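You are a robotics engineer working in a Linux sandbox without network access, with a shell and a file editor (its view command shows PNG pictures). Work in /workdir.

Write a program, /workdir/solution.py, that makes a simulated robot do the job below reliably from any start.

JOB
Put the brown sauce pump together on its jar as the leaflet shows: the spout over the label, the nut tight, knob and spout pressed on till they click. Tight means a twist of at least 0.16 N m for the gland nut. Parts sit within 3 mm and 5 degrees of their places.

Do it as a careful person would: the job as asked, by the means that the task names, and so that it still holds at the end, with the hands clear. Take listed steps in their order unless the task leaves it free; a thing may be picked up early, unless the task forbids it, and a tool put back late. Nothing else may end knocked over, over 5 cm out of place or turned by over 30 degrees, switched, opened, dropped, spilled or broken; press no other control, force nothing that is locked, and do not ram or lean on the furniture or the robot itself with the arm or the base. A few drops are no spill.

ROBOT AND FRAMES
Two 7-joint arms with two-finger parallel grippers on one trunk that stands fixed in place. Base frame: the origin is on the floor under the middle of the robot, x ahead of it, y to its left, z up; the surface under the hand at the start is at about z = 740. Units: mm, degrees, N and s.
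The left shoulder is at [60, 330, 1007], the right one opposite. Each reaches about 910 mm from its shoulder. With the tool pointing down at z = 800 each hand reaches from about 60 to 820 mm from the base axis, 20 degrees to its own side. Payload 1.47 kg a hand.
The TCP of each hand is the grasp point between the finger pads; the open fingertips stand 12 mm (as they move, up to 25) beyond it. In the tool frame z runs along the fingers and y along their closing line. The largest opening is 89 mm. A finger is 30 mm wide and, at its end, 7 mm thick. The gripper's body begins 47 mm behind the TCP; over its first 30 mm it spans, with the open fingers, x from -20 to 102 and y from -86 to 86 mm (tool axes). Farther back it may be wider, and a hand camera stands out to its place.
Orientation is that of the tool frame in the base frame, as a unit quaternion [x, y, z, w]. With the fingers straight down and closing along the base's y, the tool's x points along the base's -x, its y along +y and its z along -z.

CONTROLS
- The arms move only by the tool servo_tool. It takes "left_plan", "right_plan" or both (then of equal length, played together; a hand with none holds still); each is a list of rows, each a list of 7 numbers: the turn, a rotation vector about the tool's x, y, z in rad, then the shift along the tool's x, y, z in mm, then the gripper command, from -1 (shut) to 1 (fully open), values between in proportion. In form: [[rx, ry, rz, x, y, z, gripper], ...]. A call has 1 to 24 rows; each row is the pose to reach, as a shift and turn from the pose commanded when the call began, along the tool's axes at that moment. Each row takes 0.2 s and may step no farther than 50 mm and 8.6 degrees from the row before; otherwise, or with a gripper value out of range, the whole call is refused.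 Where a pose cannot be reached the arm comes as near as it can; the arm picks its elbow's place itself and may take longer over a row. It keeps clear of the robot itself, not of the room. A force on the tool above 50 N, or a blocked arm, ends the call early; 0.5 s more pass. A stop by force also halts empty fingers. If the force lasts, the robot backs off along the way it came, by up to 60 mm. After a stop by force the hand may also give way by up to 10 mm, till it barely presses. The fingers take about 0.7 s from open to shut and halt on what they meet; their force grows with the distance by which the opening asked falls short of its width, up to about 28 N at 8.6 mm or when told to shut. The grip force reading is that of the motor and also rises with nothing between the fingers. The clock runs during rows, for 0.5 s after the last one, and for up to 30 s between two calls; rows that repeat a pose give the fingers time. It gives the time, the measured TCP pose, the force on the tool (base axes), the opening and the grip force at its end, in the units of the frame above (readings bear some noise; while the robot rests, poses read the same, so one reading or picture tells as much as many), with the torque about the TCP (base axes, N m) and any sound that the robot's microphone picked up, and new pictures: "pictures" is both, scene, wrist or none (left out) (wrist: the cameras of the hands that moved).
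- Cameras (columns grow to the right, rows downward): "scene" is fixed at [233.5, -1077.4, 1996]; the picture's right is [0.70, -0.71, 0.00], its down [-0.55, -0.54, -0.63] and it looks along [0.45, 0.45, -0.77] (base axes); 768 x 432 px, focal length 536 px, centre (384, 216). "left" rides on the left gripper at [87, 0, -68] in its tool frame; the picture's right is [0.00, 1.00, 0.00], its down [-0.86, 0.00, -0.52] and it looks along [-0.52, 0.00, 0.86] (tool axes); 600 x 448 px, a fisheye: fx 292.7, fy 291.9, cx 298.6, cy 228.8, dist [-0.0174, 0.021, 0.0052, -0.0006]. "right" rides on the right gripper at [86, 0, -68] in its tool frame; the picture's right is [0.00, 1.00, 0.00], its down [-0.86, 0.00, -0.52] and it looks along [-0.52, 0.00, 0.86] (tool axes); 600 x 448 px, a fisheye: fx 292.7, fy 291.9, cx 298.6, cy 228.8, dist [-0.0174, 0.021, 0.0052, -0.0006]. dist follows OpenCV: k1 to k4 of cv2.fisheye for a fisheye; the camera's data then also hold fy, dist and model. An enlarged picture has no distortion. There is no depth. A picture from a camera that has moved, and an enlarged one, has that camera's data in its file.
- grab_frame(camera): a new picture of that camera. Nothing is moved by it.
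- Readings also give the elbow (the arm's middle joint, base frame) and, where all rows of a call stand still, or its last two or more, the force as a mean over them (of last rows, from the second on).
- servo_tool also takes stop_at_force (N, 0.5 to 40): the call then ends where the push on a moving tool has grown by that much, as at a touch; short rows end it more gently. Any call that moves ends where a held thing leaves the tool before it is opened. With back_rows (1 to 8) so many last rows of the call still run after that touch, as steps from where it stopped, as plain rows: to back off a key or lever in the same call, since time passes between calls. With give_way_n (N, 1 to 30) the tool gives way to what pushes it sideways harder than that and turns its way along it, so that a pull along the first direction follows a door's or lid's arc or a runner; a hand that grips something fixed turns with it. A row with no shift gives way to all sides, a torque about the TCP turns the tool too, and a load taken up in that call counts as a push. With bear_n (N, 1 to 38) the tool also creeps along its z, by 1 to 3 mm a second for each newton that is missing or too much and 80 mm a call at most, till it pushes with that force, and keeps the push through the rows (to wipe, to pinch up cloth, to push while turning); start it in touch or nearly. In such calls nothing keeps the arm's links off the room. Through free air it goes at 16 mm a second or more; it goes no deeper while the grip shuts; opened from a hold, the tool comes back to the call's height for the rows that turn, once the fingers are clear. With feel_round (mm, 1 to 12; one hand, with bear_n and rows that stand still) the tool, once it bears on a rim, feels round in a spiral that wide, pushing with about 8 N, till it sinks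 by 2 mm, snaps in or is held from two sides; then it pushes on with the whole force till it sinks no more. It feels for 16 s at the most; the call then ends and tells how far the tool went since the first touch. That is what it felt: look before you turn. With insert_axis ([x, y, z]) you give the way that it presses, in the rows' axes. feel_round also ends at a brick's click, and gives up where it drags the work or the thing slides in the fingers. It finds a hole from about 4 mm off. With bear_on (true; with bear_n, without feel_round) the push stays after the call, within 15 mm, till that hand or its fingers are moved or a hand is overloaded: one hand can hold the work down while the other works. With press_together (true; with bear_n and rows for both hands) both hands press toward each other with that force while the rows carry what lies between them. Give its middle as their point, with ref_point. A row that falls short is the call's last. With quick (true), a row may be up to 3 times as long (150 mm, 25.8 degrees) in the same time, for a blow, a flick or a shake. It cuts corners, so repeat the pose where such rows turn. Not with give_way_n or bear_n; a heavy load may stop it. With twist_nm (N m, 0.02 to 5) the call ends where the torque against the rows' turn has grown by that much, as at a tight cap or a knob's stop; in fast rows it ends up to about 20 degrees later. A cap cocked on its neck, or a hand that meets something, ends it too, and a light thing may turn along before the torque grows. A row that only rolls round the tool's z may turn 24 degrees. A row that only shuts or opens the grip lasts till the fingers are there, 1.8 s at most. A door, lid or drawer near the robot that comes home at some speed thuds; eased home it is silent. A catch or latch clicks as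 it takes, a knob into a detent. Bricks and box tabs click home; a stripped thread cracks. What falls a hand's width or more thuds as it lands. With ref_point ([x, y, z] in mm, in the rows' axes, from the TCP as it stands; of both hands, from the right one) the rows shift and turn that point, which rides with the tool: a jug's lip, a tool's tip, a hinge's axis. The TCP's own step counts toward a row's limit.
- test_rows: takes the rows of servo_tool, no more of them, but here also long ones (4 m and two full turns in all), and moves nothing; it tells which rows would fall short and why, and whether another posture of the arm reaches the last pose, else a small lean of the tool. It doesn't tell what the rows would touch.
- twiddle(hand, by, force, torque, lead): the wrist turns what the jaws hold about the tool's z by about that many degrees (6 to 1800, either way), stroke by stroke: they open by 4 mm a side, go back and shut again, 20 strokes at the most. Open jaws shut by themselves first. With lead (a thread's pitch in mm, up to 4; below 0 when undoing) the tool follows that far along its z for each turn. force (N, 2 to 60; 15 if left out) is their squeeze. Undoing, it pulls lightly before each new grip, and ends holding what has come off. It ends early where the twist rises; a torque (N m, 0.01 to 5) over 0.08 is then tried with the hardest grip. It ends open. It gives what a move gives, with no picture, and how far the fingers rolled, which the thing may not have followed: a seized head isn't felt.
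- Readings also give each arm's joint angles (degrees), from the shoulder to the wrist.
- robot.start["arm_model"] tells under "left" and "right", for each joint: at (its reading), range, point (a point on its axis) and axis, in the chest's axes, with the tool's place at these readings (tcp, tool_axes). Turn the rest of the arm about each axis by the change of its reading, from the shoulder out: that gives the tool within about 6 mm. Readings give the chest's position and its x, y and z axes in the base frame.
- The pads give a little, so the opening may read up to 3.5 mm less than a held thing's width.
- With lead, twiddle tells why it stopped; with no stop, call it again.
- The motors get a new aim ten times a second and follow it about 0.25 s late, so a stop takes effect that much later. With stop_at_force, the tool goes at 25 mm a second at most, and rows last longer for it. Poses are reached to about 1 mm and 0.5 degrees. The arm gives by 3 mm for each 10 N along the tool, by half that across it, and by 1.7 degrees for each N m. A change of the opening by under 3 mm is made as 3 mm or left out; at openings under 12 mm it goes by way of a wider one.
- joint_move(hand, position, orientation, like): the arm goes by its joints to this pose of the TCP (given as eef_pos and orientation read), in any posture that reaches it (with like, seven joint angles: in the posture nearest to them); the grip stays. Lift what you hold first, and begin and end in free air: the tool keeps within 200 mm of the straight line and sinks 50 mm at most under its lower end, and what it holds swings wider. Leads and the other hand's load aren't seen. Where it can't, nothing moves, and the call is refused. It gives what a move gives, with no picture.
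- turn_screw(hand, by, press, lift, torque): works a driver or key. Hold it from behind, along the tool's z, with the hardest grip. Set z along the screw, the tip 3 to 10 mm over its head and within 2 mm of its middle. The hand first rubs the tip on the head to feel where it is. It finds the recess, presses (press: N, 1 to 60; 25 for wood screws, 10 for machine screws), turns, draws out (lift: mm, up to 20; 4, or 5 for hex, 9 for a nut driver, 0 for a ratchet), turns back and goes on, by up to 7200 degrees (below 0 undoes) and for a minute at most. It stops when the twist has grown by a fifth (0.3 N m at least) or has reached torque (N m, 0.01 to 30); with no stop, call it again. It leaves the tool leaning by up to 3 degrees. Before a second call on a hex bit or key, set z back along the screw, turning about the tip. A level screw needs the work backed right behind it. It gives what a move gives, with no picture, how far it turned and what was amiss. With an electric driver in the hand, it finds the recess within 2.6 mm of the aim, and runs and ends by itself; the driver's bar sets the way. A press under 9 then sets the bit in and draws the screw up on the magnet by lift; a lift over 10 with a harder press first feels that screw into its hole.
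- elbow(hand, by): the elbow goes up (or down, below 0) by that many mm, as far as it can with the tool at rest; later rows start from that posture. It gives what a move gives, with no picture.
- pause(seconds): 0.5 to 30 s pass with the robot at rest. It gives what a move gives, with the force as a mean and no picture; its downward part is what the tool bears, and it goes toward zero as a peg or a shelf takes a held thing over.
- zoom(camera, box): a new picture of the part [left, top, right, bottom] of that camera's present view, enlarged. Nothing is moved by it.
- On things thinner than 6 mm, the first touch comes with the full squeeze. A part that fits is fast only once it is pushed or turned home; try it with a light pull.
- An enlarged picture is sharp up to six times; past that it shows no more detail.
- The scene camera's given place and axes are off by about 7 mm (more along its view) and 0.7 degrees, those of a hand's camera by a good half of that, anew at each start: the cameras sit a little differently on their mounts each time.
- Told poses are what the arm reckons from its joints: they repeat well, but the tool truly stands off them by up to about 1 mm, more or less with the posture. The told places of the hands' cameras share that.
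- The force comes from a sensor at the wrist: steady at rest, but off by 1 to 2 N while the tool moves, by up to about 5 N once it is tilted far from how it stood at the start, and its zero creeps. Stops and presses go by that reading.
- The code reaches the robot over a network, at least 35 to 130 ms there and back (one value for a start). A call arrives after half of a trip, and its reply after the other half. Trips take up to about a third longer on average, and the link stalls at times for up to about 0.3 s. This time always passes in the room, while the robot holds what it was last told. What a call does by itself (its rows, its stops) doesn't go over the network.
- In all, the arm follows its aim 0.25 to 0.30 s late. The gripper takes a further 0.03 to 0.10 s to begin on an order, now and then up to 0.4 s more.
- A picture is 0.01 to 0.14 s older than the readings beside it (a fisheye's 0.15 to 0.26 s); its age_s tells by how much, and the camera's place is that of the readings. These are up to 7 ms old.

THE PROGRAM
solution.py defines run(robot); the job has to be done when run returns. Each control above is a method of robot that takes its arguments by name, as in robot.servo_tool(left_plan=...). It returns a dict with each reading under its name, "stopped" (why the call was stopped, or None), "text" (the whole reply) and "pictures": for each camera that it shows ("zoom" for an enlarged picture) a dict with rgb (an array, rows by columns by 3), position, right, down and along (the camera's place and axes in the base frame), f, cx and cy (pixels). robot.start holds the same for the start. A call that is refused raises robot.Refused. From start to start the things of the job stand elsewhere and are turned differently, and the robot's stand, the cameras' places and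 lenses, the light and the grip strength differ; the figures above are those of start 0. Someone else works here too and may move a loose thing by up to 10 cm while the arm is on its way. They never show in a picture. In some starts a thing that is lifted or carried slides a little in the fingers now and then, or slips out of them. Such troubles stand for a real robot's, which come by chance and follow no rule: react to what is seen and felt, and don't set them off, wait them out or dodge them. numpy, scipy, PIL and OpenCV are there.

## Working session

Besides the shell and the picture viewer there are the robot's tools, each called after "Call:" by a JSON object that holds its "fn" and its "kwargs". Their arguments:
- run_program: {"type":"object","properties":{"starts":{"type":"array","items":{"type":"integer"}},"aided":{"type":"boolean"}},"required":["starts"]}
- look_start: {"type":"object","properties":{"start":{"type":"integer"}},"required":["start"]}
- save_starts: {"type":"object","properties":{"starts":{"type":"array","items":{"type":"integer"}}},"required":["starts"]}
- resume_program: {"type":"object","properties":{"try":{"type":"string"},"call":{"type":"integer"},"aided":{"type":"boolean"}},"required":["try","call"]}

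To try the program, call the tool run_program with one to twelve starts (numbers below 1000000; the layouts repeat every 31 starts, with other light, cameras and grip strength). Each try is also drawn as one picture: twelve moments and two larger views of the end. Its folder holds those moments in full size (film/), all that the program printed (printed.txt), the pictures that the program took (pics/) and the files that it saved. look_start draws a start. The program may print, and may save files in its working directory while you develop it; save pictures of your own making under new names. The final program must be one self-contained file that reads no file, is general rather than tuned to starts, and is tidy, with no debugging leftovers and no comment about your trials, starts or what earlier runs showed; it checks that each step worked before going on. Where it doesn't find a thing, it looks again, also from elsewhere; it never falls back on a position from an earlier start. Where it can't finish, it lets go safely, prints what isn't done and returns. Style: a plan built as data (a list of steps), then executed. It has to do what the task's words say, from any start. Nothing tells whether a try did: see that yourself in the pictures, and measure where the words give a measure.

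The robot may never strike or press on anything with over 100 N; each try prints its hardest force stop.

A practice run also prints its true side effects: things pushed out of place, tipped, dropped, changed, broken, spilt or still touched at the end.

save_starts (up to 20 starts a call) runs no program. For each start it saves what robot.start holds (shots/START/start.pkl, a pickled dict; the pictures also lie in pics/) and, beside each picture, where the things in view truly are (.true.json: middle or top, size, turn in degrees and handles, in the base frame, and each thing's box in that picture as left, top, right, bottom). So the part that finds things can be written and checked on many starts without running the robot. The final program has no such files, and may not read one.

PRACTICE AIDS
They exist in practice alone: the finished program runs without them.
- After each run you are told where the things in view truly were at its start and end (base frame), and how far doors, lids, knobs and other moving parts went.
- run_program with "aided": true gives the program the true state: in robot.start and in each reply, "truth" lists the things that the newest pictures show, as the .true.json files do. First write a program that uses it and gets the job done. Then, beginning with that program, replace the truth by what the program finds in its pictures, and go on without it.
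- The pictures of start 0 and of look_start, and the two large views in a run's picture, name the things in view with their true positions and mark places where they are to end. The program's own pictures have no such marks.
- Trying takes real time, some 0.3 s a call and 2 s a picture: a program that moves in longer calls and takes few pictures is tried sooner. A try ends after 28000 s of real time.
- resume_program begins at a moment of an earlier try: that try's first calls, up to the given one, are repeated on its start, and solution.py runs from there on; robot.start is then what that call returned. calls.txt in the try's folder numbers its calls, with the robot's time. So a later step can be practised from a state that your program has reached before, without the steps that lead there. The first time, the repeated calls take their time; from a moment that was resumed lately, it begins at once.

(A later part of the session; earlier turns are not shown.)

```bash
cd /workdir && ls && wc -l dev/*.py | tail -50 && python3 dev/sm.py 047 1 | cut -c1-190 | head -60; ls runs/047_start1 | head -80
```

```text
__pycache__
dev
dev_bak1
dev_bak2
dev_bak3
dev_bak4
dev_bak5
pics
runs
shots
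solution.py
start0
survey.py
    69 dev/e8.py
    23 dev/e9.py
     8 dev/ed.py
    20 dev/lib.py
    63 dev/lib0.py
    26 dev/lib1.py
    13 dev/mk.py
    12 dev/mont.py
    29 dev/p2.py
   118 dev/p3.py
    13 dev/p4.py
   539 dev/p5.py
    18 dev/p6.py
    83 dev/p7.py
    15 dev/parts0.py
    44 dev/parts1.py
    10 dev/q1.py
    10 dev/q10.py
    11 dev/q11.py
    15 dev/q12.py
    14 dev/q13.py
    32 dev/q2.py
    21 dev/q3.py
    24 dev/q4.py
     8 dev/q5.py
    19 dev/q6.py
    27 dev/q7.py
     6 dev/q8.py
    11 dev/q9.py
    17 dev/r1.py
    13 dev/r2.py
    28 dev/rect.py
    16 dev/s1.py
    32 dev/s2.py
    33 dev/shapefit.py
    22 dev/sm.py
    20 dev/t1.py
    27 dev/t2.py
    18 dev/t3.py
    23 dev/t4.py
    14 dev/t5.py
     8 dev/t5b.py
    14 dev/t6.py
    15 dev/t7.py
     8 dev/t8.py
     9 dev/t9.py
     9 dev/v1.py
    10 dev/v2.py
   132 dev/z_dev.py
  4309 total
##### 047_start1
[193 #118] lay the lid on the jar | held v13 0.63 tilt 0
[251 #158] !! DROPPED seal [-4.8 1.1 11. ]
[292 #186]    examine v22 seal at [397. 106. 853.] -> none [397.3 105.8 851.7] tilt 2 sup 0.48 n 776 TRUE [396.0, 103.0, 862.0] tilt 87 6s
[344 #218] !! SETBACK the seal is not to be seen
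[382 #245]    examine v35 seal at [397. 106. 853.] -> none [397.4 105.8 851.2] tilt 1 sup 0.48 n 762 TRUE [396.0, 103.0, 862.0] tilt 87 6s
[434 #277] !! SETBACK the seal is not to be seen
[472 #304]    examine v48 seal at [397. 106. 853.] -> none [397.2 105.6 851.7] tilt 3 sup 0.45 n 779 TRUE [396.0, 103.0, 862.0] tilt 87 6s
[526 #336] !! SETBACK the seal is not to be seen
[564 #363]    examine v61 seal at [397. 106. 853.] -> none [397.2 105.9 851.3] tilt 2 sup 0.48 n 764 TRUE [396.0, 103.0, 862.0] tilt 87 6s
[614 #395] !! SETBACK the seal is not to be seen
[652 #422]    examine v74 seal at [397. 106. 853.] -> none [397.4 105.8 851.8] tilt 2 sup 0.49 n 780 TRUE [396.0, 103.0, 862.0] tilt 87 6s
[702 #453] !! SETBACK the seal is not to be seen
[740 #480]    examine v87 seal at [397. 106. 853.] -> none [397.2 106. 851.7] tilt 3 sup 0.47 n 776 TRUE [396.0, 103.0, 862.0] tilt 87 6s
[794 #512] !! SETBACK the seal is not to be seen
[832 #539]    examine v100 seal at [397. 106. 853.] -> none [397.1 106. 851.2] tilt 3 sup 0.50 n 757 TRUE [396.0, 103.0, 862.0] tilt 87 6s
[886 #571] !! SETBACK the seal is not to be seen
[923 #598]    examine v113 seal at [397. 106. 853.] -> none [397.2 105.6 851.7] tilt 2 sup 0.46 n 778 TRUE [396.0, 103.0, 862.0] tilt 87 6s
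[975 #630] !! SETBACK the seal is not to be seen
[1013 #657]    examine v126 seal at [397. 106. 853.] -> none [397.3 105.6 851.2] tilt 2 sup 0.50 n 773 TRUE [396.0, 103.0, 862.0] tilt 87 6s
[1066 #689] !! SETBACK the seal is not to be seen
[1073 #693] END
   touches 
calls.txt
film
film.png
log.txt
pics
printed.txt
solution.py
state00.pkl
state01.pkl
state02.pkl
state03.pkl
state04.pkl
v001_barrel_recognise.jpg
v002_barrel_true_camera.jpg
v003_guide_recognise.jpg
v004_guide_true_camera.jpg
v005_jar_recognise.jpg
v006_jar_recognise.jpg
v007_jar_recognise.jpg
v008_jar_recognise.jpg
v009_jar_recognise.jpg
v010_jar_recognise.jpg
v011_jar_recognise.jpg
v012_lid_recognise.jpg
v013_lid_see_held.jpg
v014_jar_recognise.jpg
v015_lid_see_built.jpg
v016_seal_recognise.jpg
v017_lid_recognise.jpg
v018_lid_see_built.jpg
v019_drying_see_board.jpg
v020_peg_see_board.jpg
v021_lid_recognise.jpg
v022_seal_examine.jpg
v023_seal_leads.jpg
v024_seal_leads.jpg
v025_seal_leads.jpg
v026_seal_leads.jpg
v027_seal_leads.jpg
v028_seal_leads.jpg
v029_seal_leads.jpg
v030_seal_leads.jpg
v031_seal_leads.jpg
v032_drying_see_board.jpg
v033_peg_see_board.jpg
v034_lid_recognise.jpg
v035_seal_examine.jpg
v036_seal_leads.jpg
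v037_seal_leads.jpg
v038_seal_leads.jpg
v039_seal_leads.jpg
v040_seal_leads.jpg
v041_seal_leads.jpg
v042_seal_leads.jpg
v043_seal_leads.jpg
v044_seal_leads.jpg
v045_drying_see_board.jpg
v046_peg_see_board.jpg
v047_lid_recognise.jpg
v048_seal_examine.jpg
v049_seal_leads.jpg
v050_seal_leads.jpg
v051_seal_leads.jpg
v052_seal_leads.jpg
v053_seal_leads.jpg
v054_seal_leads.jpg
v055_seal_leads.jpg
v056_seal_leads.jpg
v057_seal_leads.jpg
v058_drying_see_board.jpg
v059_peg_see_board.jpg
v060_lid_recognise.jpg
v061_seal_examine.jpg
v062_seal_leads.jpg
v063_seal_leads.jpg
v064_seal_leads.jpg
v065_seal_leads.jpg
v066_seal_leads.jpg
v067_seal_leads.jpg
v068_seal_leads.jpg
```

```bash
cd /workdir && cat dev/a_vision.py
```

```text
from collections import namedtuple
from contextlib import suppress
from dataclasses import dataclass
from functools import cached_property
from itertools import product

import cv2
import numpy as np
from scipy.optimize import least_squares
from scipy.spatial.transform import Rotation

UP = np.array([0.0, 0.0, 1.0])


# ---------------------------------------------------------------- geometry

class Pose:
    """A rigid placement: rotation matrix R and position p in mm."""

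    def __init__(self, p=(0, 0, 0), R=None):
        self.p = np.array(p, float)
        self.R = np.eye(3) if R is None else np.array(R, float)

    def __mul__(self, other):
        return Pose(self(other.p), self.R @ other.R)

    def __call__(self, points):
        return np.asarray(points, float) @ self.R.T + self.p

    def inverse(self):
        return Pose(-self.R.T @ self.p, self.R.T)

    def shifted(self, by):
        return Pose(self.p + by, self.R)

    def nudged(self, step):
        """Shifted by step[:3] and turned about its own origin by step[3:] degrees."""
        return Pose(self.p + step[:3], turn(step[3:]) @ self.R)

    def step_to(self, other):
        """The step by which this pose is nudged to the other."""
        return np.r_[other.p - self.p, Rotation.from_matrix(other.R @ self.R.T).as_rotvec(degrees=True)]

    def distance(self, other):
        """The largest difference from another pose, in mm or degrees."""
        return np.abs(self.step_to(other)).max()

    def turned_about(self, pivot, degrees):
        """Turned about a point that is given in its own frame."""
        return (self * Pose(pivot)).nudged([0, 0, 0, *degrees]) * Pose(pivot).inverse()

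    def turned(self, yaws, pivot=(0, 0, 0)):
        """This pose turned by each of the yaws."""
        return [self.turned_about(pivot, [0, 0, yaw]) for yaw in yaws]

    @property
    def yaw(self):
        return np.degrees(np.arctan2(-self.R[0, 1], self.R[1, 1]))

    @property
    def heading(self):
        """The yaw of a tool that points down with its x the way that this pose's z leans."""
        return np.degrees(np.arctan2(-self.R[1, 2], -self.R[0, 2]))

    @property
    def tilt(self):
        return np.degrees(np.arccos(np.clip(self.R[2, 2], -1, 1)))


def turn(degrees):
    return Rotation.from_rotvec(np.asarray(degrees, float), degrees=True).as_matrix()


def upright(p, yaw=0.0):
    return Pose(p, turn([0, 0, yaw]))


def pointing_down(p, yaw=0.0):
    return Pose(p, turn([0, 0, yaw]) @ np.diag([-1.0, 1.0, -1.0]))


def leaning(p, yaw, lean):
    """A tool that points down and then leans about its closing line; a positive lean raises the camera."""
    return pointing_down(p, yaw) * Pose(R=turn([0, lean, 0]))


def wrap(angle, period=360.0):
    return (angle + period / 2) % period - period / 2


def unit(v):
    return v / (np.linalg.norm(v, axis=-1, keepdims=True) + 1e-12)


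def apart(a, b):
    """The level distance between two points."""
    return float(np.hypot(a[0] - b[0], a[1] - b[1]))


def best(options):
    """The choice with the highest merit, of pairs of merit and choice."""
    return max(options, key=lambda option: option[0])[1]


def fingertip(width):
    """How far the fingertips stand beyond the TCP: they swing on 55 mm links."""
    return np.sqrt(55.0 ** 2 - (width / 2 - 9.0) ** 2) - 29.5


# ---------------------------------------------------------------- shapes
# A shape gives the points and directions of the edges that it shows to an eye.

class Turned:
    """A solid of revolution. Its (radius, height) profile runs from the foot up and over the top."""

    def __init__(self, *profile, at=(0, 0, 0), plain=()):
        self.profile = np.array(profile, float)
        self.at = np.array(at, float)
        self.plain, self.top = plain, self.profile[:, 1].max()
        self.section = np.zeros((4 * int(self.profile[:, 1].max()) + 9, 4 * int(self.profile[:, 0].max()) + 9), np.uint8)
        cv2.fillPoly(self.section, [np.round(self.profile * 4 + [0, 2]).astype(np.int32)], 1)
        self.section = cv2.erode(self.section, np.ones((3, 3), np.uint8))

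    def edges(self, eye, spacing):
        eye = eye - self.at
        sides = np.roll(self.profile, -1, 0) - self.profile
        normals = unit(sides[:, ::-1] * [1, -1])
        points, directions = [], []
        for i, (r, z) in enumerate(self.profile):
            if r > 0 and i not in self.plain:
                a = np.linspace(0, 2 * np.pi, max(12, int(2 * np.pi * r / spacing)), endpoint=False)
                radial = np.stack([np.cos(a), np.sin(a), 0 * a], 1)
                ring = r * radial + z * UP
                below, above = (((n[0] * radial + n[1] * UP) * (eye - ring)).sum(1) > 0 for n in normals[[i - 1, i]])
                shown = (below != above) | (below & above & (normals[i - 1] @ normals[i] < 0.65))
                points.append(ring[shown])
                directions.append(np.cross(UP, radial[shown]))
            if abs(sides[i, 0]) < 0.01 and sides[i, 1] > 4 and np.hypot(*eye[:2]) > 2 * r > 0:
                heights = np.arange(z + 1, z + sides[i, 1] - 0.9, spacing)[:, None]
                for sign in (1, -1):
                    a = np.arctan2(eye[1], eye[0]) + sign * np.arccos(r / np.hypot(*eye[:2]))
                    points.append([r * np.cos(a), r * np.sin(a), 0] + heights * UP)
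                    directions.append(0 * heights + UP)
        return np.vstack(points) + self.at, np.vstack(directions)

    def outside(self, points):
        """How far points lie outside the solid, seen from above."""
        return np.linalg.norm((points - self.at)[..., :2], axis=-1) - self.profile[:, 0].max()

    def contains(self, points):
        q = points - self.at
        rows = np.clip(np.round(q[..., 2] * 4 + 2), 0, self.section.shape[0] - 1).astype(int)
        columns = np.clip(np.round(np.hypot(q[..., 0], q[..., 1]) * 4), 0, self.section.shape[1] - 1).astype(int)
        return self.section[rows, columns] > 0


class Block:
    """An upright box with round corners; with a wall's thickness, an open one with a round rim."""

    def __init__(self, half_x, half_y, corner, foot, top, wall=0.0):
        self.core = np.array([half_x - corner, half_y - corner, 0.0])
        self.corner, self.foot, self.top, self.wall = corner, foot, top, wall

    def outline(self, spacing):
        """Points round the box at height 0, and the outward direction at each."""
        bases, outward = [], []
        for along, across in (np.eye(3)[[0, 1]], np.eye(3)[[1, 0]]):
            steps = np.linspace(-1, 1, int(self.core @ along / spacing) + 2)[:, None] * self.core * along
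            for sign in (1, -1):
                bases.append(steps + sign * self.core * across)
                outward.append(0 * steps + sign * across)
        a = np.radians([30, 60, 120, 150, 210, 240, 300, 330])
        outward.append(np.stack([np.cos(a), np.sin(a), 0 * a], 1))
        bases.append(np.sign(outward[-1]) * self.core)
        return np.vstack(bases) + self.corner * np.vstack(outward), np.vstack(outward)

    def edges(self, eye, spacing):
        rim, outward = self.outline(spacing)
        directions = np.cross(UP, outward)
        facing = (unit(eye - rim) * outward).sum(1) > 0.15
        edges = [(rim[facing] + self.foot * UP, directions[facing])]
        if self.wall:
            bead = rim - self.wall / 2 * outward + (self.top - self.wall / 2) * UP
            sideways = unit(np.cross(directions, eye - bead))
            for flank in (sideways, -sideways):
                shown = flank[:, 2] > -0.3
                edges.append(((bead + self.wall / 2 * flank)[shown], directions[shown]))
        else:
            edges.append((rim + self.top * UP, directions))
        return (np.vstack(v) for v in zip(*edges))

    def outside(self, points):
        """How far points lie outside the box, seen from above."""
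        return np.linalg.norm(np.maximum(np.abs(points[..., :2]) - self.core[:2], 0), axis=-1) - self.corner

    def contains(self, points):
        return (self.outside(points) < -0.4) & (points[..., 2] > self.foot - 3) & (points[..., 2] < self.top - 0.4 - 2 * self.wall)


class Pipe:
    """A round tube along a chain of points."""

    def __init__(self, radius, *path):
        self.radius, self.path = radius, np.array(path, float)

    def edges(self, eye, spacing):
        points, directions = [], []
        for a, b in zip(self.path, self.path[1:]):
            count = max(1, int(np.linalg.norm(b - a) / spacing))
            middles = a + (np.arange(count)[:, None] + 0.5) / count * (b - a)
            sideways = np.cross(unit(b - a), unit(eye - middles))
            clear = np.linalg.norm(sideways, axis=1) > 0.3
            for sign in (1, -1):
                points.append((middles + sign * self.radius * unit(sideways))[clear])
                directions.append((0 * middles + unit(b - a))[clear])
        return np.vstack(points), np.vstack(directions)

    def contains(self, points):
        inside = np.zeros(points.shape[:-1], bool)
        for a, b in zip(self.path, self.path[1:]):
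            t = np.clip((points - a) @ (b - a) / ((b - a) @ (b - a)), 0, 1)
            inside |= np.linalg.norm(points - a - t[..., None] * (b - a), axis=-1) < self.radius - 0.4
        return inside


class Sphere:
    """A mirror ball. It shows its outline and, more plainly, the horizon."""

    def __init__(self, radius):
        self.radius = radius

    def edges(self, eye, spacing):
        centre = self.radius * UP
        sight = unit(eye - centre)
        a = np.linspace(0, 2 * np.pi, 24, endpoint=False)[:, None]
        u = unit(np.cross(sight, [0.0, 1.0, 0.2]))
        outline = np.cos(a) * u + np.sin(a) * np.cross(sight, u)
        horizon = unit(sight + np.hstack([np.cos(a), np.sin(a), 0 * a - 0.07]))
        return (centre + self.radius * np.vstack([outline, horizon]),
                np.vstack([unit(np.roll(loop, -1, 0) - np.roll(loop, 1, 0)) for loop in (outline, horizon)]))

    def contains(self, points):
        return np.zeros(points.shape[:-1], bool)


def hidden(shapes, points, eye):
    """Which of the points the shapes hide from the eye."""
    steps = np.cumsum(np.linspace(0.6, 4.0, 60))[:, None, None]
    sight = points + steps * unit(eye - points)
    return np.any([shape.contains(sight).any(0) for shape in shapes], 0)


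# ---------------------------------------------------------------- pictures

class View:
    """A hand camera's picture, with the pose of the tool and of the camera on it."""

    def __init__(self, picture, tool, mount, width):
        self.lens, self.tool, self.mount, self.width = picture, tool, mount, width
        self.rgb = picture["rgb"]
        smooth = cv2.GaussianBlur(np.sqrt(self.rgb.astype(np.float32) + 6), (0, 0), 1.1)
        self.slopes = [cv2.Sobel(smooth, cv2.CV_32F, dx, 1 - dx, scale=1 / 8) for dx in (1, 0)]
        self.interest = np.ones(self.rgb.shape[:2], np.float32)
        self.grain = max(0.02, float(np.percentile(np.sqrt(sum(s ** 2 for s in self.slopes).sum(2)), 35)))

    @property
    def eye(self):
        return self.tool(self.mount.p)

    def pixels(self, points, mount=None):
        return project(self.lens, (self.tool * (mount or self.mount)).inverse()(points))

    def sample(self, image, pixels):
        flat = pixels.reshape(-1, 2).astype(np.float32)
        padded = np.resize(flat, (-(-len(flat) // 1000), 1000, 2))
        values = cv2.remap(image, padded, None, cv2.INTER_LINEAR)
        return values.reshape(padded.shape[0] * 1000, -1)[:len(flat)].reshape(*pixels.shape[:-1], -1)

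    def brightness(self, points):
        return np.median(self.sample(self.rgb, self.pixels(points)).sum(1))

    def contrast(self, pixels, normals):
        """The change of colour across and along edges, in units of the picture's grain."""
        du, dv = (self.sample(s, pixels) for s in self.slopes)
        nu, nv = normals[..., :1], normals[..., 1:]
        return (np.linalg.norm(du * nu + dv * nv, axis=-1) / self.grain,
                np.linalg.norm(dv * nu - du * nv, axis=-1) / self.grain)

    def edge_field(self, blur):
        """The directions of the picture's edges as double angles, scaled from 0 to 1 by how plain they are."""
        smooth = cv2.GaussianBlur(np.sqrt(self.rgb.astype(np.float32) + 6), (0, 0), blur)
        du, dv = (cv2.Sobel(smooth, cv2.CV_32F, dx, 1 - dx, scale=2.5 * blur / 8) for dx in (1, 0))
        scale = self.interest / ((du * du + dv * dv).sum(2) + 1)
        return np.dstack([(du * du - dv * dv).sum(2) * scale, 2 * (du * dv).sum(2) * scale])

    def corners(self):
        """How strongly the picture changes in all directions round each pixel, from 0 to 1."""
        change = sum(cv2.cornerMinEigenVal(np.sqrt(plane.astype(np.float32) + 6), 9) for plane in cv2.split(self.rgb))
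        return np.clip(change / 6, 0, 1) ** 0.4 * self.interest

    def discount(self, points, radius):
        """Makes a search pay little heed to what lies within some pixels of the points."""
        for pixel in self.pixels(points).astype(int).tolist():
            cv2.circle(self.interest, pixel, radius, 0.2, -1)

    def likeness(self, colour):
        """How like a colour each pixel is, from 0 to 1. Hue counts for much and brightness for little."""
        mix = np.array([[1 / 3, 1 / 3, 1 / 3], [1, -1, 0], [0, -1, 1]]) / [[0.55], [0.15], [0.17]]
        gap = np.log((cv2.blur(self.rgb, (3, 3)) + 10.0) / (np.array(colour) + 10.0)) @ mix.T
        return np.exp(-(gap ** 2).sum(2) / 2).astype(np.float32)

    def normals(self, points, directions):
        """The pixels of edge points, the edges' normals there, and the pixels per mm."""
        pixels = self.pixels(points)
        along = unit(self.pixels(points + 0.1 * directions) - pixels)
        across = unit(np.cross(directions, points - self.eye))
        normals = along[..., ::-1] * [1, -1]
        return pixels, normals, np.abs(((self.pixels(points + across) - pixels) * normals).sum(-1)) + 1e-6

    def sees(self, points):
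        """Which points lie in the picture, and not behind the gripper."""
        pixels = self.pixels(points)
        size = np.array(self.rgb.shape[1::-1])
        clear = ((pixels > 4) & (pixels < size - 5)).all(-1)
        eye, ray = self.mount.p, self.tool.inverse()(points) - self.mount.p
        clear &= unit(ray) @ self.mount.R[:, 2] > 0.48
        tip = fingertip(self.width)
        for x in (15.5, 8.0, 0.0, -8.0, -15.5):
            t = (x - eye[0]) / np.minimum(ray[..., 0], -1e-6)
            y, z = np.abs(eye[1] + t * ray[..., 1]) - self.width / 2, eye[2] + t * ray[..., 2]
            finger = (y > -0.6) & (((y < 8) & (z < tip + 0.8)) | ((y < 15) & (z < tip - 7)))
            clear &= ~((t < 1) & (finger | ((y > -3) & (z < tip - 36)) | (z < -38)))
        return clear


def project(lens, points):
    """The pixels of points that are given in the camera's frame."""
    if lens.get("model") == "fisheye":
        radius = np.hypot(points[..., 0], points[..., 1]) + 1e-9
        angle = np.arctan2(radius, points[..., 2])
        scale = angle * np.polyval([*lens["dist"][::-1], 1.0], angle ** 2) / radius
    else:
        scale = 1 / np.maximum(points[..., 2], 1e-3)
    focal = [lens["f"], lens.get("fy", lens["f"])]
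    return points[..., :2] * scale[..., None] * focal + [lens["cx"] - 0.5, lens["cy"] - 0.5]


def shown_edges(shapes, pose, view, spacing, screens=()):
    """The edges of a thing that a view shows, in the thing's frame. Screens are (shapes, pose) in the way."""
    eye = pose.inverse()(view.eye)
    points, directions = (np.vstack(v) for v in zip(*(shape.edges(eye, spacing) for shape in shapes)))
    keep = view.sees(pose(points)) & ~hidden(shapes, points, eye)
    for screen, place in screens:
        keep &= ~hidden(screen, (place.inverse() * pose)(points), place.inverse()(view.eye))
    return points[keep], directions[keep]


def match_edges(shapes, pose, view, reach, screens=()):
    """Pairs each edge point of a thing with the best edge of the picture within reach (mm)."""
    points, directions = shown_edges(shapes, pose, view, 1.5, screens)
    if not len(points):
        return points, np.zeros((0, 2)), np.zeros((0, 2)), np.zeros(0), np.zeros(0)
    pixels, normals, scale = view.normals(pose(points), directions @ pose.R.T)
    span = np.maximum(reach * scale, 1.8)[:, None]
    steps = np.linspace(-1, 1, 2 * int(span.max() * 1.5) + 3)
    across, along = view.contrast(pixels[:, None] + (span * steps)[..., None] * normals[:, None], normals[:, None])
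    peak = np.zeros(across.shape, bool)
    peak[:, 1:-1] = (across[:, 1:-1] >= across[:, :-2]) & (across[:, 1:-1] > across[:, 2:])
    merit = np.where(peak & (across > 2.5) & (across > 1.8 * along), np.sqrt(across) * np.exp(-steps ** 2), 0)
    top, rows = np.clip(merit.argmax(1), 1, len(steps) - 2), np.arange(len(points))
    a, b, c = (across[rows, top + k] for k in (-1, 0, 1))
    offset = steps[top] + np.clip((a - c) / np.minimum(2 * (a - 2 * b + c), -1e-6), -1, 1) * (steps[1] - steps[0])
    weight = np.where(merit[rows, top] > 0, np.minimum(b / 8, 1.0), 0.0)
    return points, pixels + span * offset[:, None] * normals, normals, scale, weight


Fit = namedtuple("Fit", "pose support count")


def plainest(fits):
    """The fit that the pictures bear out best."""
    return max(fits, key=lambda fit: fit.count * (fit.support - 0.4))


def fit_edges(shapes, start, views, slack, reach=2.0, screens=(), pivot=(0, 0, 0), mount_slack=(0,) * 6):
    """Fits a thing's edges to the views. With mount_slack, it also corrects the camera's mount in them.

    A slack is the expected error of the six values of a pose, which turns about the pivot; zero holds a value fixed.
    The support is the share of the edges that were found.
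    """
    slack = np.array([slack, mount_slack], float)
    free, pivot, mount = slack > 0, Pose(pivot), views[0].mount

    def placed(x):
        steps = np.zeros(slack.shape)
        steps[free] = x * slack[free]
        return (start * pivot).nudged(steps[0]) * pivot.inverse(), mount.nudged(steps[1])

    def misses(pose, camera, view, points, targets, normals, scale):
        return ((view.pixels(pose(points), camera) - targets) * normals).sum(1) / scale

    def residuals(x, matches, tolerance):
        poses, terms = placed(x), [x]
        for *match, weight in matches:
            miss = misses(*poses, *match) / tolerance
            terms.append(np.sqrt(weight) * miss / np.sqrt(1 + miss ** 2 / 2))
        return np.concatenate(terms)

    x = np.zeros(free.sum())
    while True:
        pose, camera = placed(x)
        for view in views:
            view.mount = camera
        matches = [(view, *match_edges(shapes, pose, view, max(reach, 0.7), screens)) for view in views]
        if reach < 0.5:
            break
        x = least_squares(residuals, x, args=(matches, max(reach / 3, 0.2)), xtol=1e-4, ftol=1e-4, max_nfev=12).x
        reach *= 0.65
    found = np.concatenate([(np.abs(misses(pose, camera, *m[:-1])) < np.maximum(0.4, 0.7 / m[4])) & (m[5] > 0)
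                            for m in matches])
    return Fit(pose, found.sum() / max(len(found), 15), len(found))


def sweep(thing, view, poses, radius, step, count=3, screens=()):
    """The likeliest places of a thing, shifted from one of the poses by up to radius, with their scores."""
    blur = max(0.55 * step * view.lens["f"] / np.linalg.norm(poses[0].p - view.eye), 1.0)
    field = view.edge_field(blur)
    likeness = view.likeness(thing.colour) if thing.colour else None
    tiles = int(radius / 40) + 1
    middles = (np.arange(tiles) + 0.5) / tiles * 2 * radius - radius
    span = np.arange(-round(radius / tiles / step), round(radius / tiles / step) + 1) * step
    offsets = np.array([[x, y, 0] for x in span for y in span])
    results = []
    for pose in (pose.shifted([x, y, 0]) for x in middles for y in middles for pose in poses):
        points, directions = shown_edges(thing.shapes, pose, view, max(thing.radius / 6, 2.0), screens)
        if len(points) < 10:
            continue
        u, v = view.normals(pose(points), directions @ pose.R.T)[1].T
        along = view.sample(field, view.pixels(pose(points) + offsets[:, None]))
        scores = (along * np.stack([u * u - v * v, 2 * u * v], 1)).sum((1, 2)) / (len(points) + 10)
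        patch = thing.coloured_at(pose)
        if patch is not None:
            scores *= 0.25 + 0.75 * view.sample(likeness, view.pixels(pose(patch) + offsets[:, None])).mean((1, 2))
        results += [(scores[k], pose.shifted(offsets[k])) for k in np.argsort(-scores)[:25]]
    found = []
    for score, pose in sorted(results, key=lambda result: -result[0]):
        if score > 0.08 and len(found) < count and all(thing.mismatch(pose, other) > 3 * step for _, other in found):
            found.append((score, pose))
    return found
```

```bash
cd /workdir && cat dev/b_hand.py
```

```text
# ---------------------------------------------------------------- hands

class Setback(Exception):
    """Something has not worked out; the step may be tried again."""


class Hand:
    """One arm with its gripper and camera."""

    FULL_OPENING = 89.0
    CARRYING_STEP = 10.0  # mm a row
    LEANS = (-28, 75)     # how far it may lean close above the table
    POSTURE = [20, -20, -15, 120, -5, 78, -150]
    GIVE = np.array([0.15, 0.15, 0.3])  # mm for each N, along the tool's axes

    def __init__(self, robot, name):
        self.robot, self.name = robot, name
        self.side = 1 if name == "left" else -1
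        self.shoulder = np.array([60.0, 330.0 * self.side, 1007.0])
        self.doubt = np.array([1, 1, 4, 0.5, 0.5, 0])  # what a fit has to allow for till the camera's mount is measured
        self.lens = robot.start["pictures"][name]
        self.part = self.hold = None  # what it holds, and that thing's pose in the tool's frame
        self.clicked = False          # whether a click has been heard since it took that thing
        self.read(robot.start, 1.0)
        self.opening = self.FULL_OPENING if self.width > 85 else 0.0 if self.squeeze > 10 else self.width
        axes = np.stack([self.lens[k] for k in ("right", "down", "along")], 1)
        self.mount = self.pose.inverse() * Pose(self.lens["position"], Rotation.from_matrix(axes).as_matrix())

    def read(self, reply, trust):
        """Takes a reply's readings, and draws the reckoned commanded pose toward them by the share trust."""
        self.reply = reply
        self.clicked |= any("snap" in line or "click" in line for line in reply["text"].splitlines() if "heard" in line)
        self.pose = Pose(reply[self.name + "_eef_pos"], Rotation.from_quat(reply[self.name + "_orientation"]).as_matrix())
        self.force = np.array(reply[self.name + "_force"], float)
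        self.torque = np.array(reply[self.name + "_wrist_torque"], float)
        self.twisted = abs(reply[self.name + "_joint angles"][2]) > 45  # the upper arm has crept round
        self.width, self.squeeze = reply[self.name + "_grip_width"], reply[self.name + "_grip_force"]
        unloaded = self.pose * Pose(-self.GIVE * (self.force @ self.pose.R))
        aim = getattr(self, "aim", unloaded)
        self.aim = aim.nudged(aim.step_to(unloaded) * (trust if aim.distance(unloaded) < 2.5 else 1.0))
        return reply

    def bearing(self, point):
        """The direction of a point from the shoulder."""
        return np.degrees(np.arctan2(point[1] - self.shoulder[1], point[0] - self.shoulder[0]))

    def easy_yaw(self, point):
        """A yaw that the wrist reaches over a point, with the camera on the robot's side of it."""
        return self.side * max(20.0, self.side * self.bearing(point) + 25.0)

    def above(self, point, height):
        return pointing_down([*point[:2], height], self.easy_yaw(point))

    def winding(self, pose):
        """How far the wrist is turned from the middle of its range at a pose."""
        return wrap(pose.yaw - self.bearing(pose.p) - 168.0 * self.side)

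    def yaw_of(self, pose):
        """A pose's yaw, counted through the range that the wrist turns in."""
        return self.winding(pose) + self.bearing(pose.p) + 168.0 * self.side

    def reach_left(self, pose):
        """How much farther from the shoulder the tool could stand."""
        wrist = pose([0, 0, -247]) - self.shoulder
        return 76.0 + np.sqrt(max(645.0 ** 2 - wrist[2] ** 2, 0.0)) - np.hypot(*wrist[:2])

    def within_reach(self, pose):
        return pose.shifted(unit((self.shoulder - pose.p) * [1, 1, 0]) * max(0.0, 12.0 - self.reach_left(pose)))

    def raised(self, pose, height):
        """The pose at this height or above, drawn in as far as the reach asks for."""
        return self.within_reach(pose.shifted(UP * max(height - pose.p[2], 0)))

    def outline(self, opening):
        """Points on the fingers, their links, the camera and the wrist, in the tool's frame."""
        tip = fingertip(opening)
        fingers = [(x, side * (opening / 2 + y), z) for x in (-15, 0, 15) for side in (1, -1)
                   for y, z in ((0, tip), (7, tip), (15, tip - 10), (22, -8), (41, -47))]
        body = [(x, y, z) for y in (-25, 0, 25)
                for x, z in ((-20, -47), (20, -47), (60, -47), (102, -50), (110, -80), (-52, -78), (-52, -112), (-45, -200))]
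        return np.array(fingers + body)

    @property
    def points(self):
        """Points on the hand and on what it holds, in the tool's frame."""
        return np.vstack([self.outline(self.part.width), self.hold(self.part.points)]) if self.part else self.outline(0)

    def hang(self, pose):
        """How far the hand and what it holds reach below the TCP at a pose."""
        return -(self.points @ pose.R[2]).min()

    @property
    def emptied(self):
        """Whether the fingers have closed farther than the held thing allows."""
        return bool(self.part) and self.width < self.part.width - 4

    def suits(self, part, hold):
        """Whether a part that is held so could be fitted. Held by its side, the spout faces the right way for one arm only."""
        return part is not SPOUT or self.side * hold.R[2, 0] > -0.5

    def play(self, poses, **options):
        """Sends poses as rows, with the present opening."""
        grip = float(np.clip(2 * self.opening / self.FULL_OPENING - 1, -1, 1))
        for first in range(0, len(poses), 24):
            steps = [self.aim.inverse() * pose for pose in poses[first:first + 24]]
            rows = [[*Rotation.from_matrix(s.R).as_rotvec().tolist(), *s.p.tolist(), grip] for s in steps]
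            reply = self.robot.servo_tool(**{self.name + "_plan": rows}, **options)
            self.aim = poses[first + len(rows) - 1]
            self.read(reply, 1.0 if reply["stopped"] or "bear_n" in options or "give_way_n" in options else 0.35)
            if reply["stopped"]:
                break
            if "out of reach" in reply["text"] and self.aim.distance(poses[first + len(rows) - 1]) > 1:
                raise Setback(f"the {self.name} arm does not reach that far")
        return reply

    def line(self, start, end, step, swing):
        """The poses along a straight line, turning the way that the wrist's range allows."""
        spin = self.yaw_of(end) - self.yaw_of(start)
        lean = Rotation.from_matrix((turn([0, 0, spin]) @ start.R).T @ end.R).as_rotvec(degrees=True)
        count = int(max(np.linalg.norm(end.p - start.p) / step, (abs(spin) + np.linalg.norm(lean)) / swing)) + 1
        return [Pose(start.p + (end.p - start.p) * t, turn([0, 0, spin * t]) @ start.R @ turn(lean * t))
                for t in np.arange(1, count + 1) / count]

    def move(self, *targets, step=40.0, swing=7.5, **options):
        """Goes through the targets; True if it got there. A stop that the options don't ask for is a setback."""
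        if self.part:
            step, swing = min(step, self.CARRYING_STEP), min(swing, 5.0)
        poses = [pose for a, b in zip((self.aim, *targets), targets) for pose in self.line(a, b, step, swing)]
        stopped = self.play(poses, **options)["stopped"]
        if self.emptied:
            raise Setback(f"the {self.part.name} has slipped out of the fingers")
        if stopped and not options:
            raise Setback(f"the {self.name} arm was stopped: {stopped}")
        return not stopped

    def shift(self, by, **options):
        return self.move(self.aim.shifted(by), **options)

    def settle(self, target, tolerance=0.35):
        """Goes to a pose and corrects till the readings agree with it."""
        self.move(target, step=10)
        for _ in range(6):
            if apart(self.pose.p, target.p) < tolerance:
                break
            self.move(target)

    def unwind(self, target):
        """Goes to a pose by the joints, into the posture from which the wrist turns freely."""
        self.read(self.robot.joint_move(hand=self.name, position=target.p.tolist(), like=self.POSTURE,
                                        orientation=Rotation.from_matrix(target.R).as_quat().tolist()), 1.0)

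    def open_to(self, opening):
        self.opening = opening
        return self.play([self.aim])

    def rest(self, seconds=0.5):
        return self.read(self.robot.pause(seconds=seconds), 0.0)

    def look(self, point=None, radius=None):
        """A picture at rest: the whole view, or enlarged to show a ball of this radius round the point."""
        self.rest()
        if point is None:
            picture = self.robot.grab_frame(camera=self.name)["pictures"][self.name]
        else:
            seen = (self.pose * self.mount).inverse()(point)
            half = int(np.clip(radius * self.lens["f"] / np.linalg.norm(seen), 50, 150))
            size = np.array(self.lens["rgb"].shape[1::-1])
            u, v = np.clip(project(self.lens, seen), half, size - half).astype(int).tolist()
            picture = self.robot.zoom(camera=self.name, box=[u - half, v - half, u + half, v + half])["pictures"]["zoom"]
        return View(picture, self.pose, self.mount, self.width)
```

```bash
cd /workdir && cat dev/c_things.py
```

```text
# ---------------------------------------------------------------- the things of the job

TABLE = 740.0
FALLEN = 28.0  # a thing that tilts more than this no longer stands


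def ring(radius, height):
    a = np.radians(np.arange(0, 360, 45))
    return np.stack([radius * np.cos(a), radius * np.sin(a), height + 0 * a], 1)


@dataclass(frozen=True, eq=False)
class Thing:
    """A thing in its own frame: the origin is under its middle, and z is up as the leaflet shows it."""

    name: str
    shapes: tuple
    radius: float
    height: float
    colour: tuple = None        # its colour ...
    patch: np.ndarray = None    # ... at these points where it stands
    flank: np.ndarray = None    # ... and at these where it has fallen over
    period: float = 0.0         # the turn after which it looks the same; 0 if it is round
    wobble: float = 0.0         # how far it may lean where it is kept, in degrees
    support: float = 0.6        # the share of its edges that a true sighting shows
    width: float = 0.0          # the opening at which it is held
    tips: tuple = (0, 0, 0)     # where the fingertips come to
    rocks: tuple = (0, 0)       # how far it may tip between the fingers, sideways and forward, in degrees
    soft: bool = False
    rests: tuple = (0,)         # the tilts at which it can come to rest
    waist: float = 0.0          # the height at which it is taken when it has fallen over
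    holes: tuple = ()           # a board's holes and pegs

    @property
    def opening(self):
        """How far the fingers open to take it and to let it go."""
        return max(2 * self.radius if self.soft else self.width, 12) + 16

    @cached_property
    def points(self):
        """Points all over it."""
        eyes = 900 * np.vstack([np.eye(3), -np.eye(3)]) + 5
        return np.vstack([[0, 0, 0]] + [tuple(shape.edges(eye, 5.0))[0] for shape in self.shapes for eye in eyes])

    @cached_property
    def marks(self):
        """The points at which a picture of it shows corners."""
        if not isinstance(self.shapes[0], Block):
            return self.points
        beyond = np.abs(self.points[1:, :2]) > self.shapes[0].core[:2] + 0.1
        return np.vstack([self.points[1:][beyond[:, 0] == beyond[:, 1]], *(ring(8, 0) + hole for hole in self.holes)])

    @cached_property
    def middle(self):
        return (self.points.min(0) + self.points.max(0)) / 2

    @cached_property
    def size(self):
        """The radius of the ball round its middle that holds it."""
        return np.linalg.norm(self.points - self.middle, axis=1).max()

    def gap(self, points):
        """How far points, given in its frame, lie from it."""
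        shape = self.shapes[0]
        level = shape.outside(points) if isinstance(shape, Block) else np.hypot(*(points - self.middle).T[:2]) - self.radius
        return np.maximum(level, np.abs(points[:, 2] - self.height / 2) - self.height / 2)

    def coloured_at(self, pose):
        """The points that show its colour in a pose, if there are any."""
        return self.patch if pose.tilt < FALLEN else self.flank

    def belied(self, pose, view):
        """Whether a view lacks its colour where a pose would put it. Things without a flank vary too much."""
        points = self.coloured_at(pose)
        if self.flank is None or points is None:
            return False
        return view.sample(view.likeness(self.colour), view.pixels(pose(points))).mean() < 0.1

    def mismatch(self, one, other):
        """How far its foot or its top moves between two poses."""
        ends = [[0, 0, 0], [0, 0, self.height]]
        return np.linalg.norm(one(ends) - other(ends), axis=1).max()

    def resting(self, point, tilt):
        """The poses in which it rests at a tilt, with its middle over a point of a level surface."""
        tilted = Pose(R=turn([0, tilt, 0]))
        pose = tilted.shifted(point - [*tilted(self.middle)[:2], tilted(self.points)[:, 2].min()])
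        count = int(np.clip(1.1 * self.size, 24, 60)) if tilt % 180 or self.period else 1
        return pose.turned(np.arange(count) * 360 / count, self.middle)


SPOUT_PATH = ([(0, 0, 27.6)] + [(0, 13.6 * (np.cos(a) - 1), 57.4 + 13.6 * np.sin(a)) for a in np.radians([0, 22, 45, 68, 90])]
              + [(0, -49.9 - 14.2 * np.sin(a), 56.8 + 14.2 * np.cos(a)) for a in np.radians([0, 23, 47, 70])] + [(0, -68, 48.5)])

PEG_BOARD = Thing("peg board", (Block(110, 140, 9, 0, 20),), 178, 20, (87, 111, 127), ring(95, 20), period=180,
                  holes=((55, 0, 20), (55, 0, 35), (55, 90, 20), (-55, 101, 20)))
DRYING_BOARD = Thing("drying board", (Block(110, 140, 9, 0, 20),), 178, 20, (87, 111, 127), ring(95, 20), period=180,
                     holes=((50, -90, 20), (-50, -100, 20)))
JAR = Thing("jar", (Block(52.5, 67.5, 8.5, 1, 95, 4.8),), 86, 95, (184, 167, 129), ring(35, 94), period=180, support=0.45, width=5)
LID = Thing("lid", (Block(54, 69, 9, 8.4, 11.2), Turned((16, 11.2), (19.7, 11.2), (18.8, 28), (16, 28), at=(0, 22, 0)),
                    Turned((6, 11.2), (10.3, 11.2), (10.3, 23.8), (6, 23.8), at=(0, -40, 0))),
            88, 28, (152, 144, 125), ring(48, 11.2), period=360, support=0.5, width=40, tips=(0, 22, 14), rocks=(0, 1))
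SEAL = Thing("seal", (Turned((13.4, 0), (15.5, 0), (15.5, 8.4), (18.6, 8.4), (18.6, 10.5), (13.4, 10.5)),),
             18.6, 10.5, (181, 82, 70), ring(16, 10.5), ring(16, 5), support=0.75, width=16.5, tips=(0, 0, 4), soft=True, rests=(0, 180), waist=5)
BARREL = Thing("barrel", (Turned((4, 0), (11.2, 0), (12.7, 2), (12.7, 100.3), (18.1, 100.3), (18.1, 103.1), (12.7, 103.1),
                                 (12.7, 115), (9.6, 115), (9.6, 4)),),
               18.1, 115, (16, 15, 12), ring(4, 115), support=0.55, width=25, tips=(0, 0, 104.8), rocks=(0, 1), rests=(0, 87), waist=60)
BALL = Thing("ball", (Sphere(7),), 7, 14, (110, 98, 80), ring(2.5, 13), ring(2.5, 13), support=0.65, width=14, tips=(0, 0, 3.5))
SPRING = Thing("spring", (Turned((7.3, 1.8), (8.8, 1.8), (8.8, 59), (7.3, 59)),), 9, 60, support=0.65, width=18, tips=(0, 0, 41), rocks=(0, 1), rests=(0, 90), waist=30)
PLUNGER = Thing("plunger", (Turned((0, 0), (9.05, 0), (9.05, 13.2), (5, 13.2), (5, 97.4), (3.8, 99), (0, 99)),),
                9, 99, (238, 235, 208), flank=ring(5, 6.5), wobble=2.0, support=0.65, width=10, tips=(0, 0, 78), rocks=(0, 1), rests=(0, 93), waist=55)
GUIDE = Thing("rod guide", (Turned((5.55, 0), (9.1, 0), (9.1, 7.2), (12.85, 7.2), (12.85, 15.55), (5.55, 15.55)),),
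              12.85, 15.55, (238, 235, 208), ring(9, 15.55), ring(8, 11), support=0.75, width=25.6, tips=(0, 0, 8), rests=(0, 62, 90, 180), waist=11)
NUT = Thing("gland nut", (Turned((20, 0), (24.8, 0), (24.8, 37), (24.2, 37), (24.2, 40), (6, 40), (6, 36), (20, 36), plain=(3,)),),
            25, 40, (54, 52, 46), ring(16, 40), width=49.4, tips=(0, 0, 24), rests=(0, 90, 180), waist=20)
KNOB = Thing("knob", (Turned((5, 0), (11, 0), (11, 12), (18.95, 15), (18.95, 22.8), (17, 25.6), (10, 27.5), (0, 28), (0, 15)),),
             19, 28, (112, 67, 43), ring(10, 27), ring(10, 18), support=0.75, width=37.8, tips=(0, 0, 13), rocks=(3, 1.5), rests=(0, 62, 90, 180), waist=18.5)
SPOUT = Thing("spout", (Turned((0, 0), (5.6, 0), (5.6, 10.4), (9.5, 10.4), (9.5, 26.6), (5, 27.6), (0, 27.6), plain=(5,)),
                        Pipe(5, *SPOUT_PATH)),
              45, 76, period=360, wobble=2.0, support=0.65, width=10, tips=(0, -3, 54), rocks=(0, 1), rests=(-96, 96), waist=46)

# Where the boards' pegs and holes hold the parts, in the boards' frames.
HOMES = {
    LID: (DRYING_BOARD, Pose([20, 45, 20])),
    BALL: (DRYING_BOARD, Pose([50, -90, 27])),
    SEAL: (PEG_BOARD, Pose([-70, -100, 20])),
    GUIDE: (PEG_BOARD, Pose([0, -100, 20])),
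    KNOB: (PEG_BOARD, Pose([68, -95, 20])),
    NUT: (PEG_BOARD, Pose([-50, -25, 20])),
    SPRING: (PEG_BOARD, Pose([55, 0, 20])),
    PLUNGER: (PEG_BOARD, Pose([55, 90, 6])),
    SPOUT: (PEG_BOARD, Pose([-55, 101, 11.5], turn([9, 0, 0]))),
}
```

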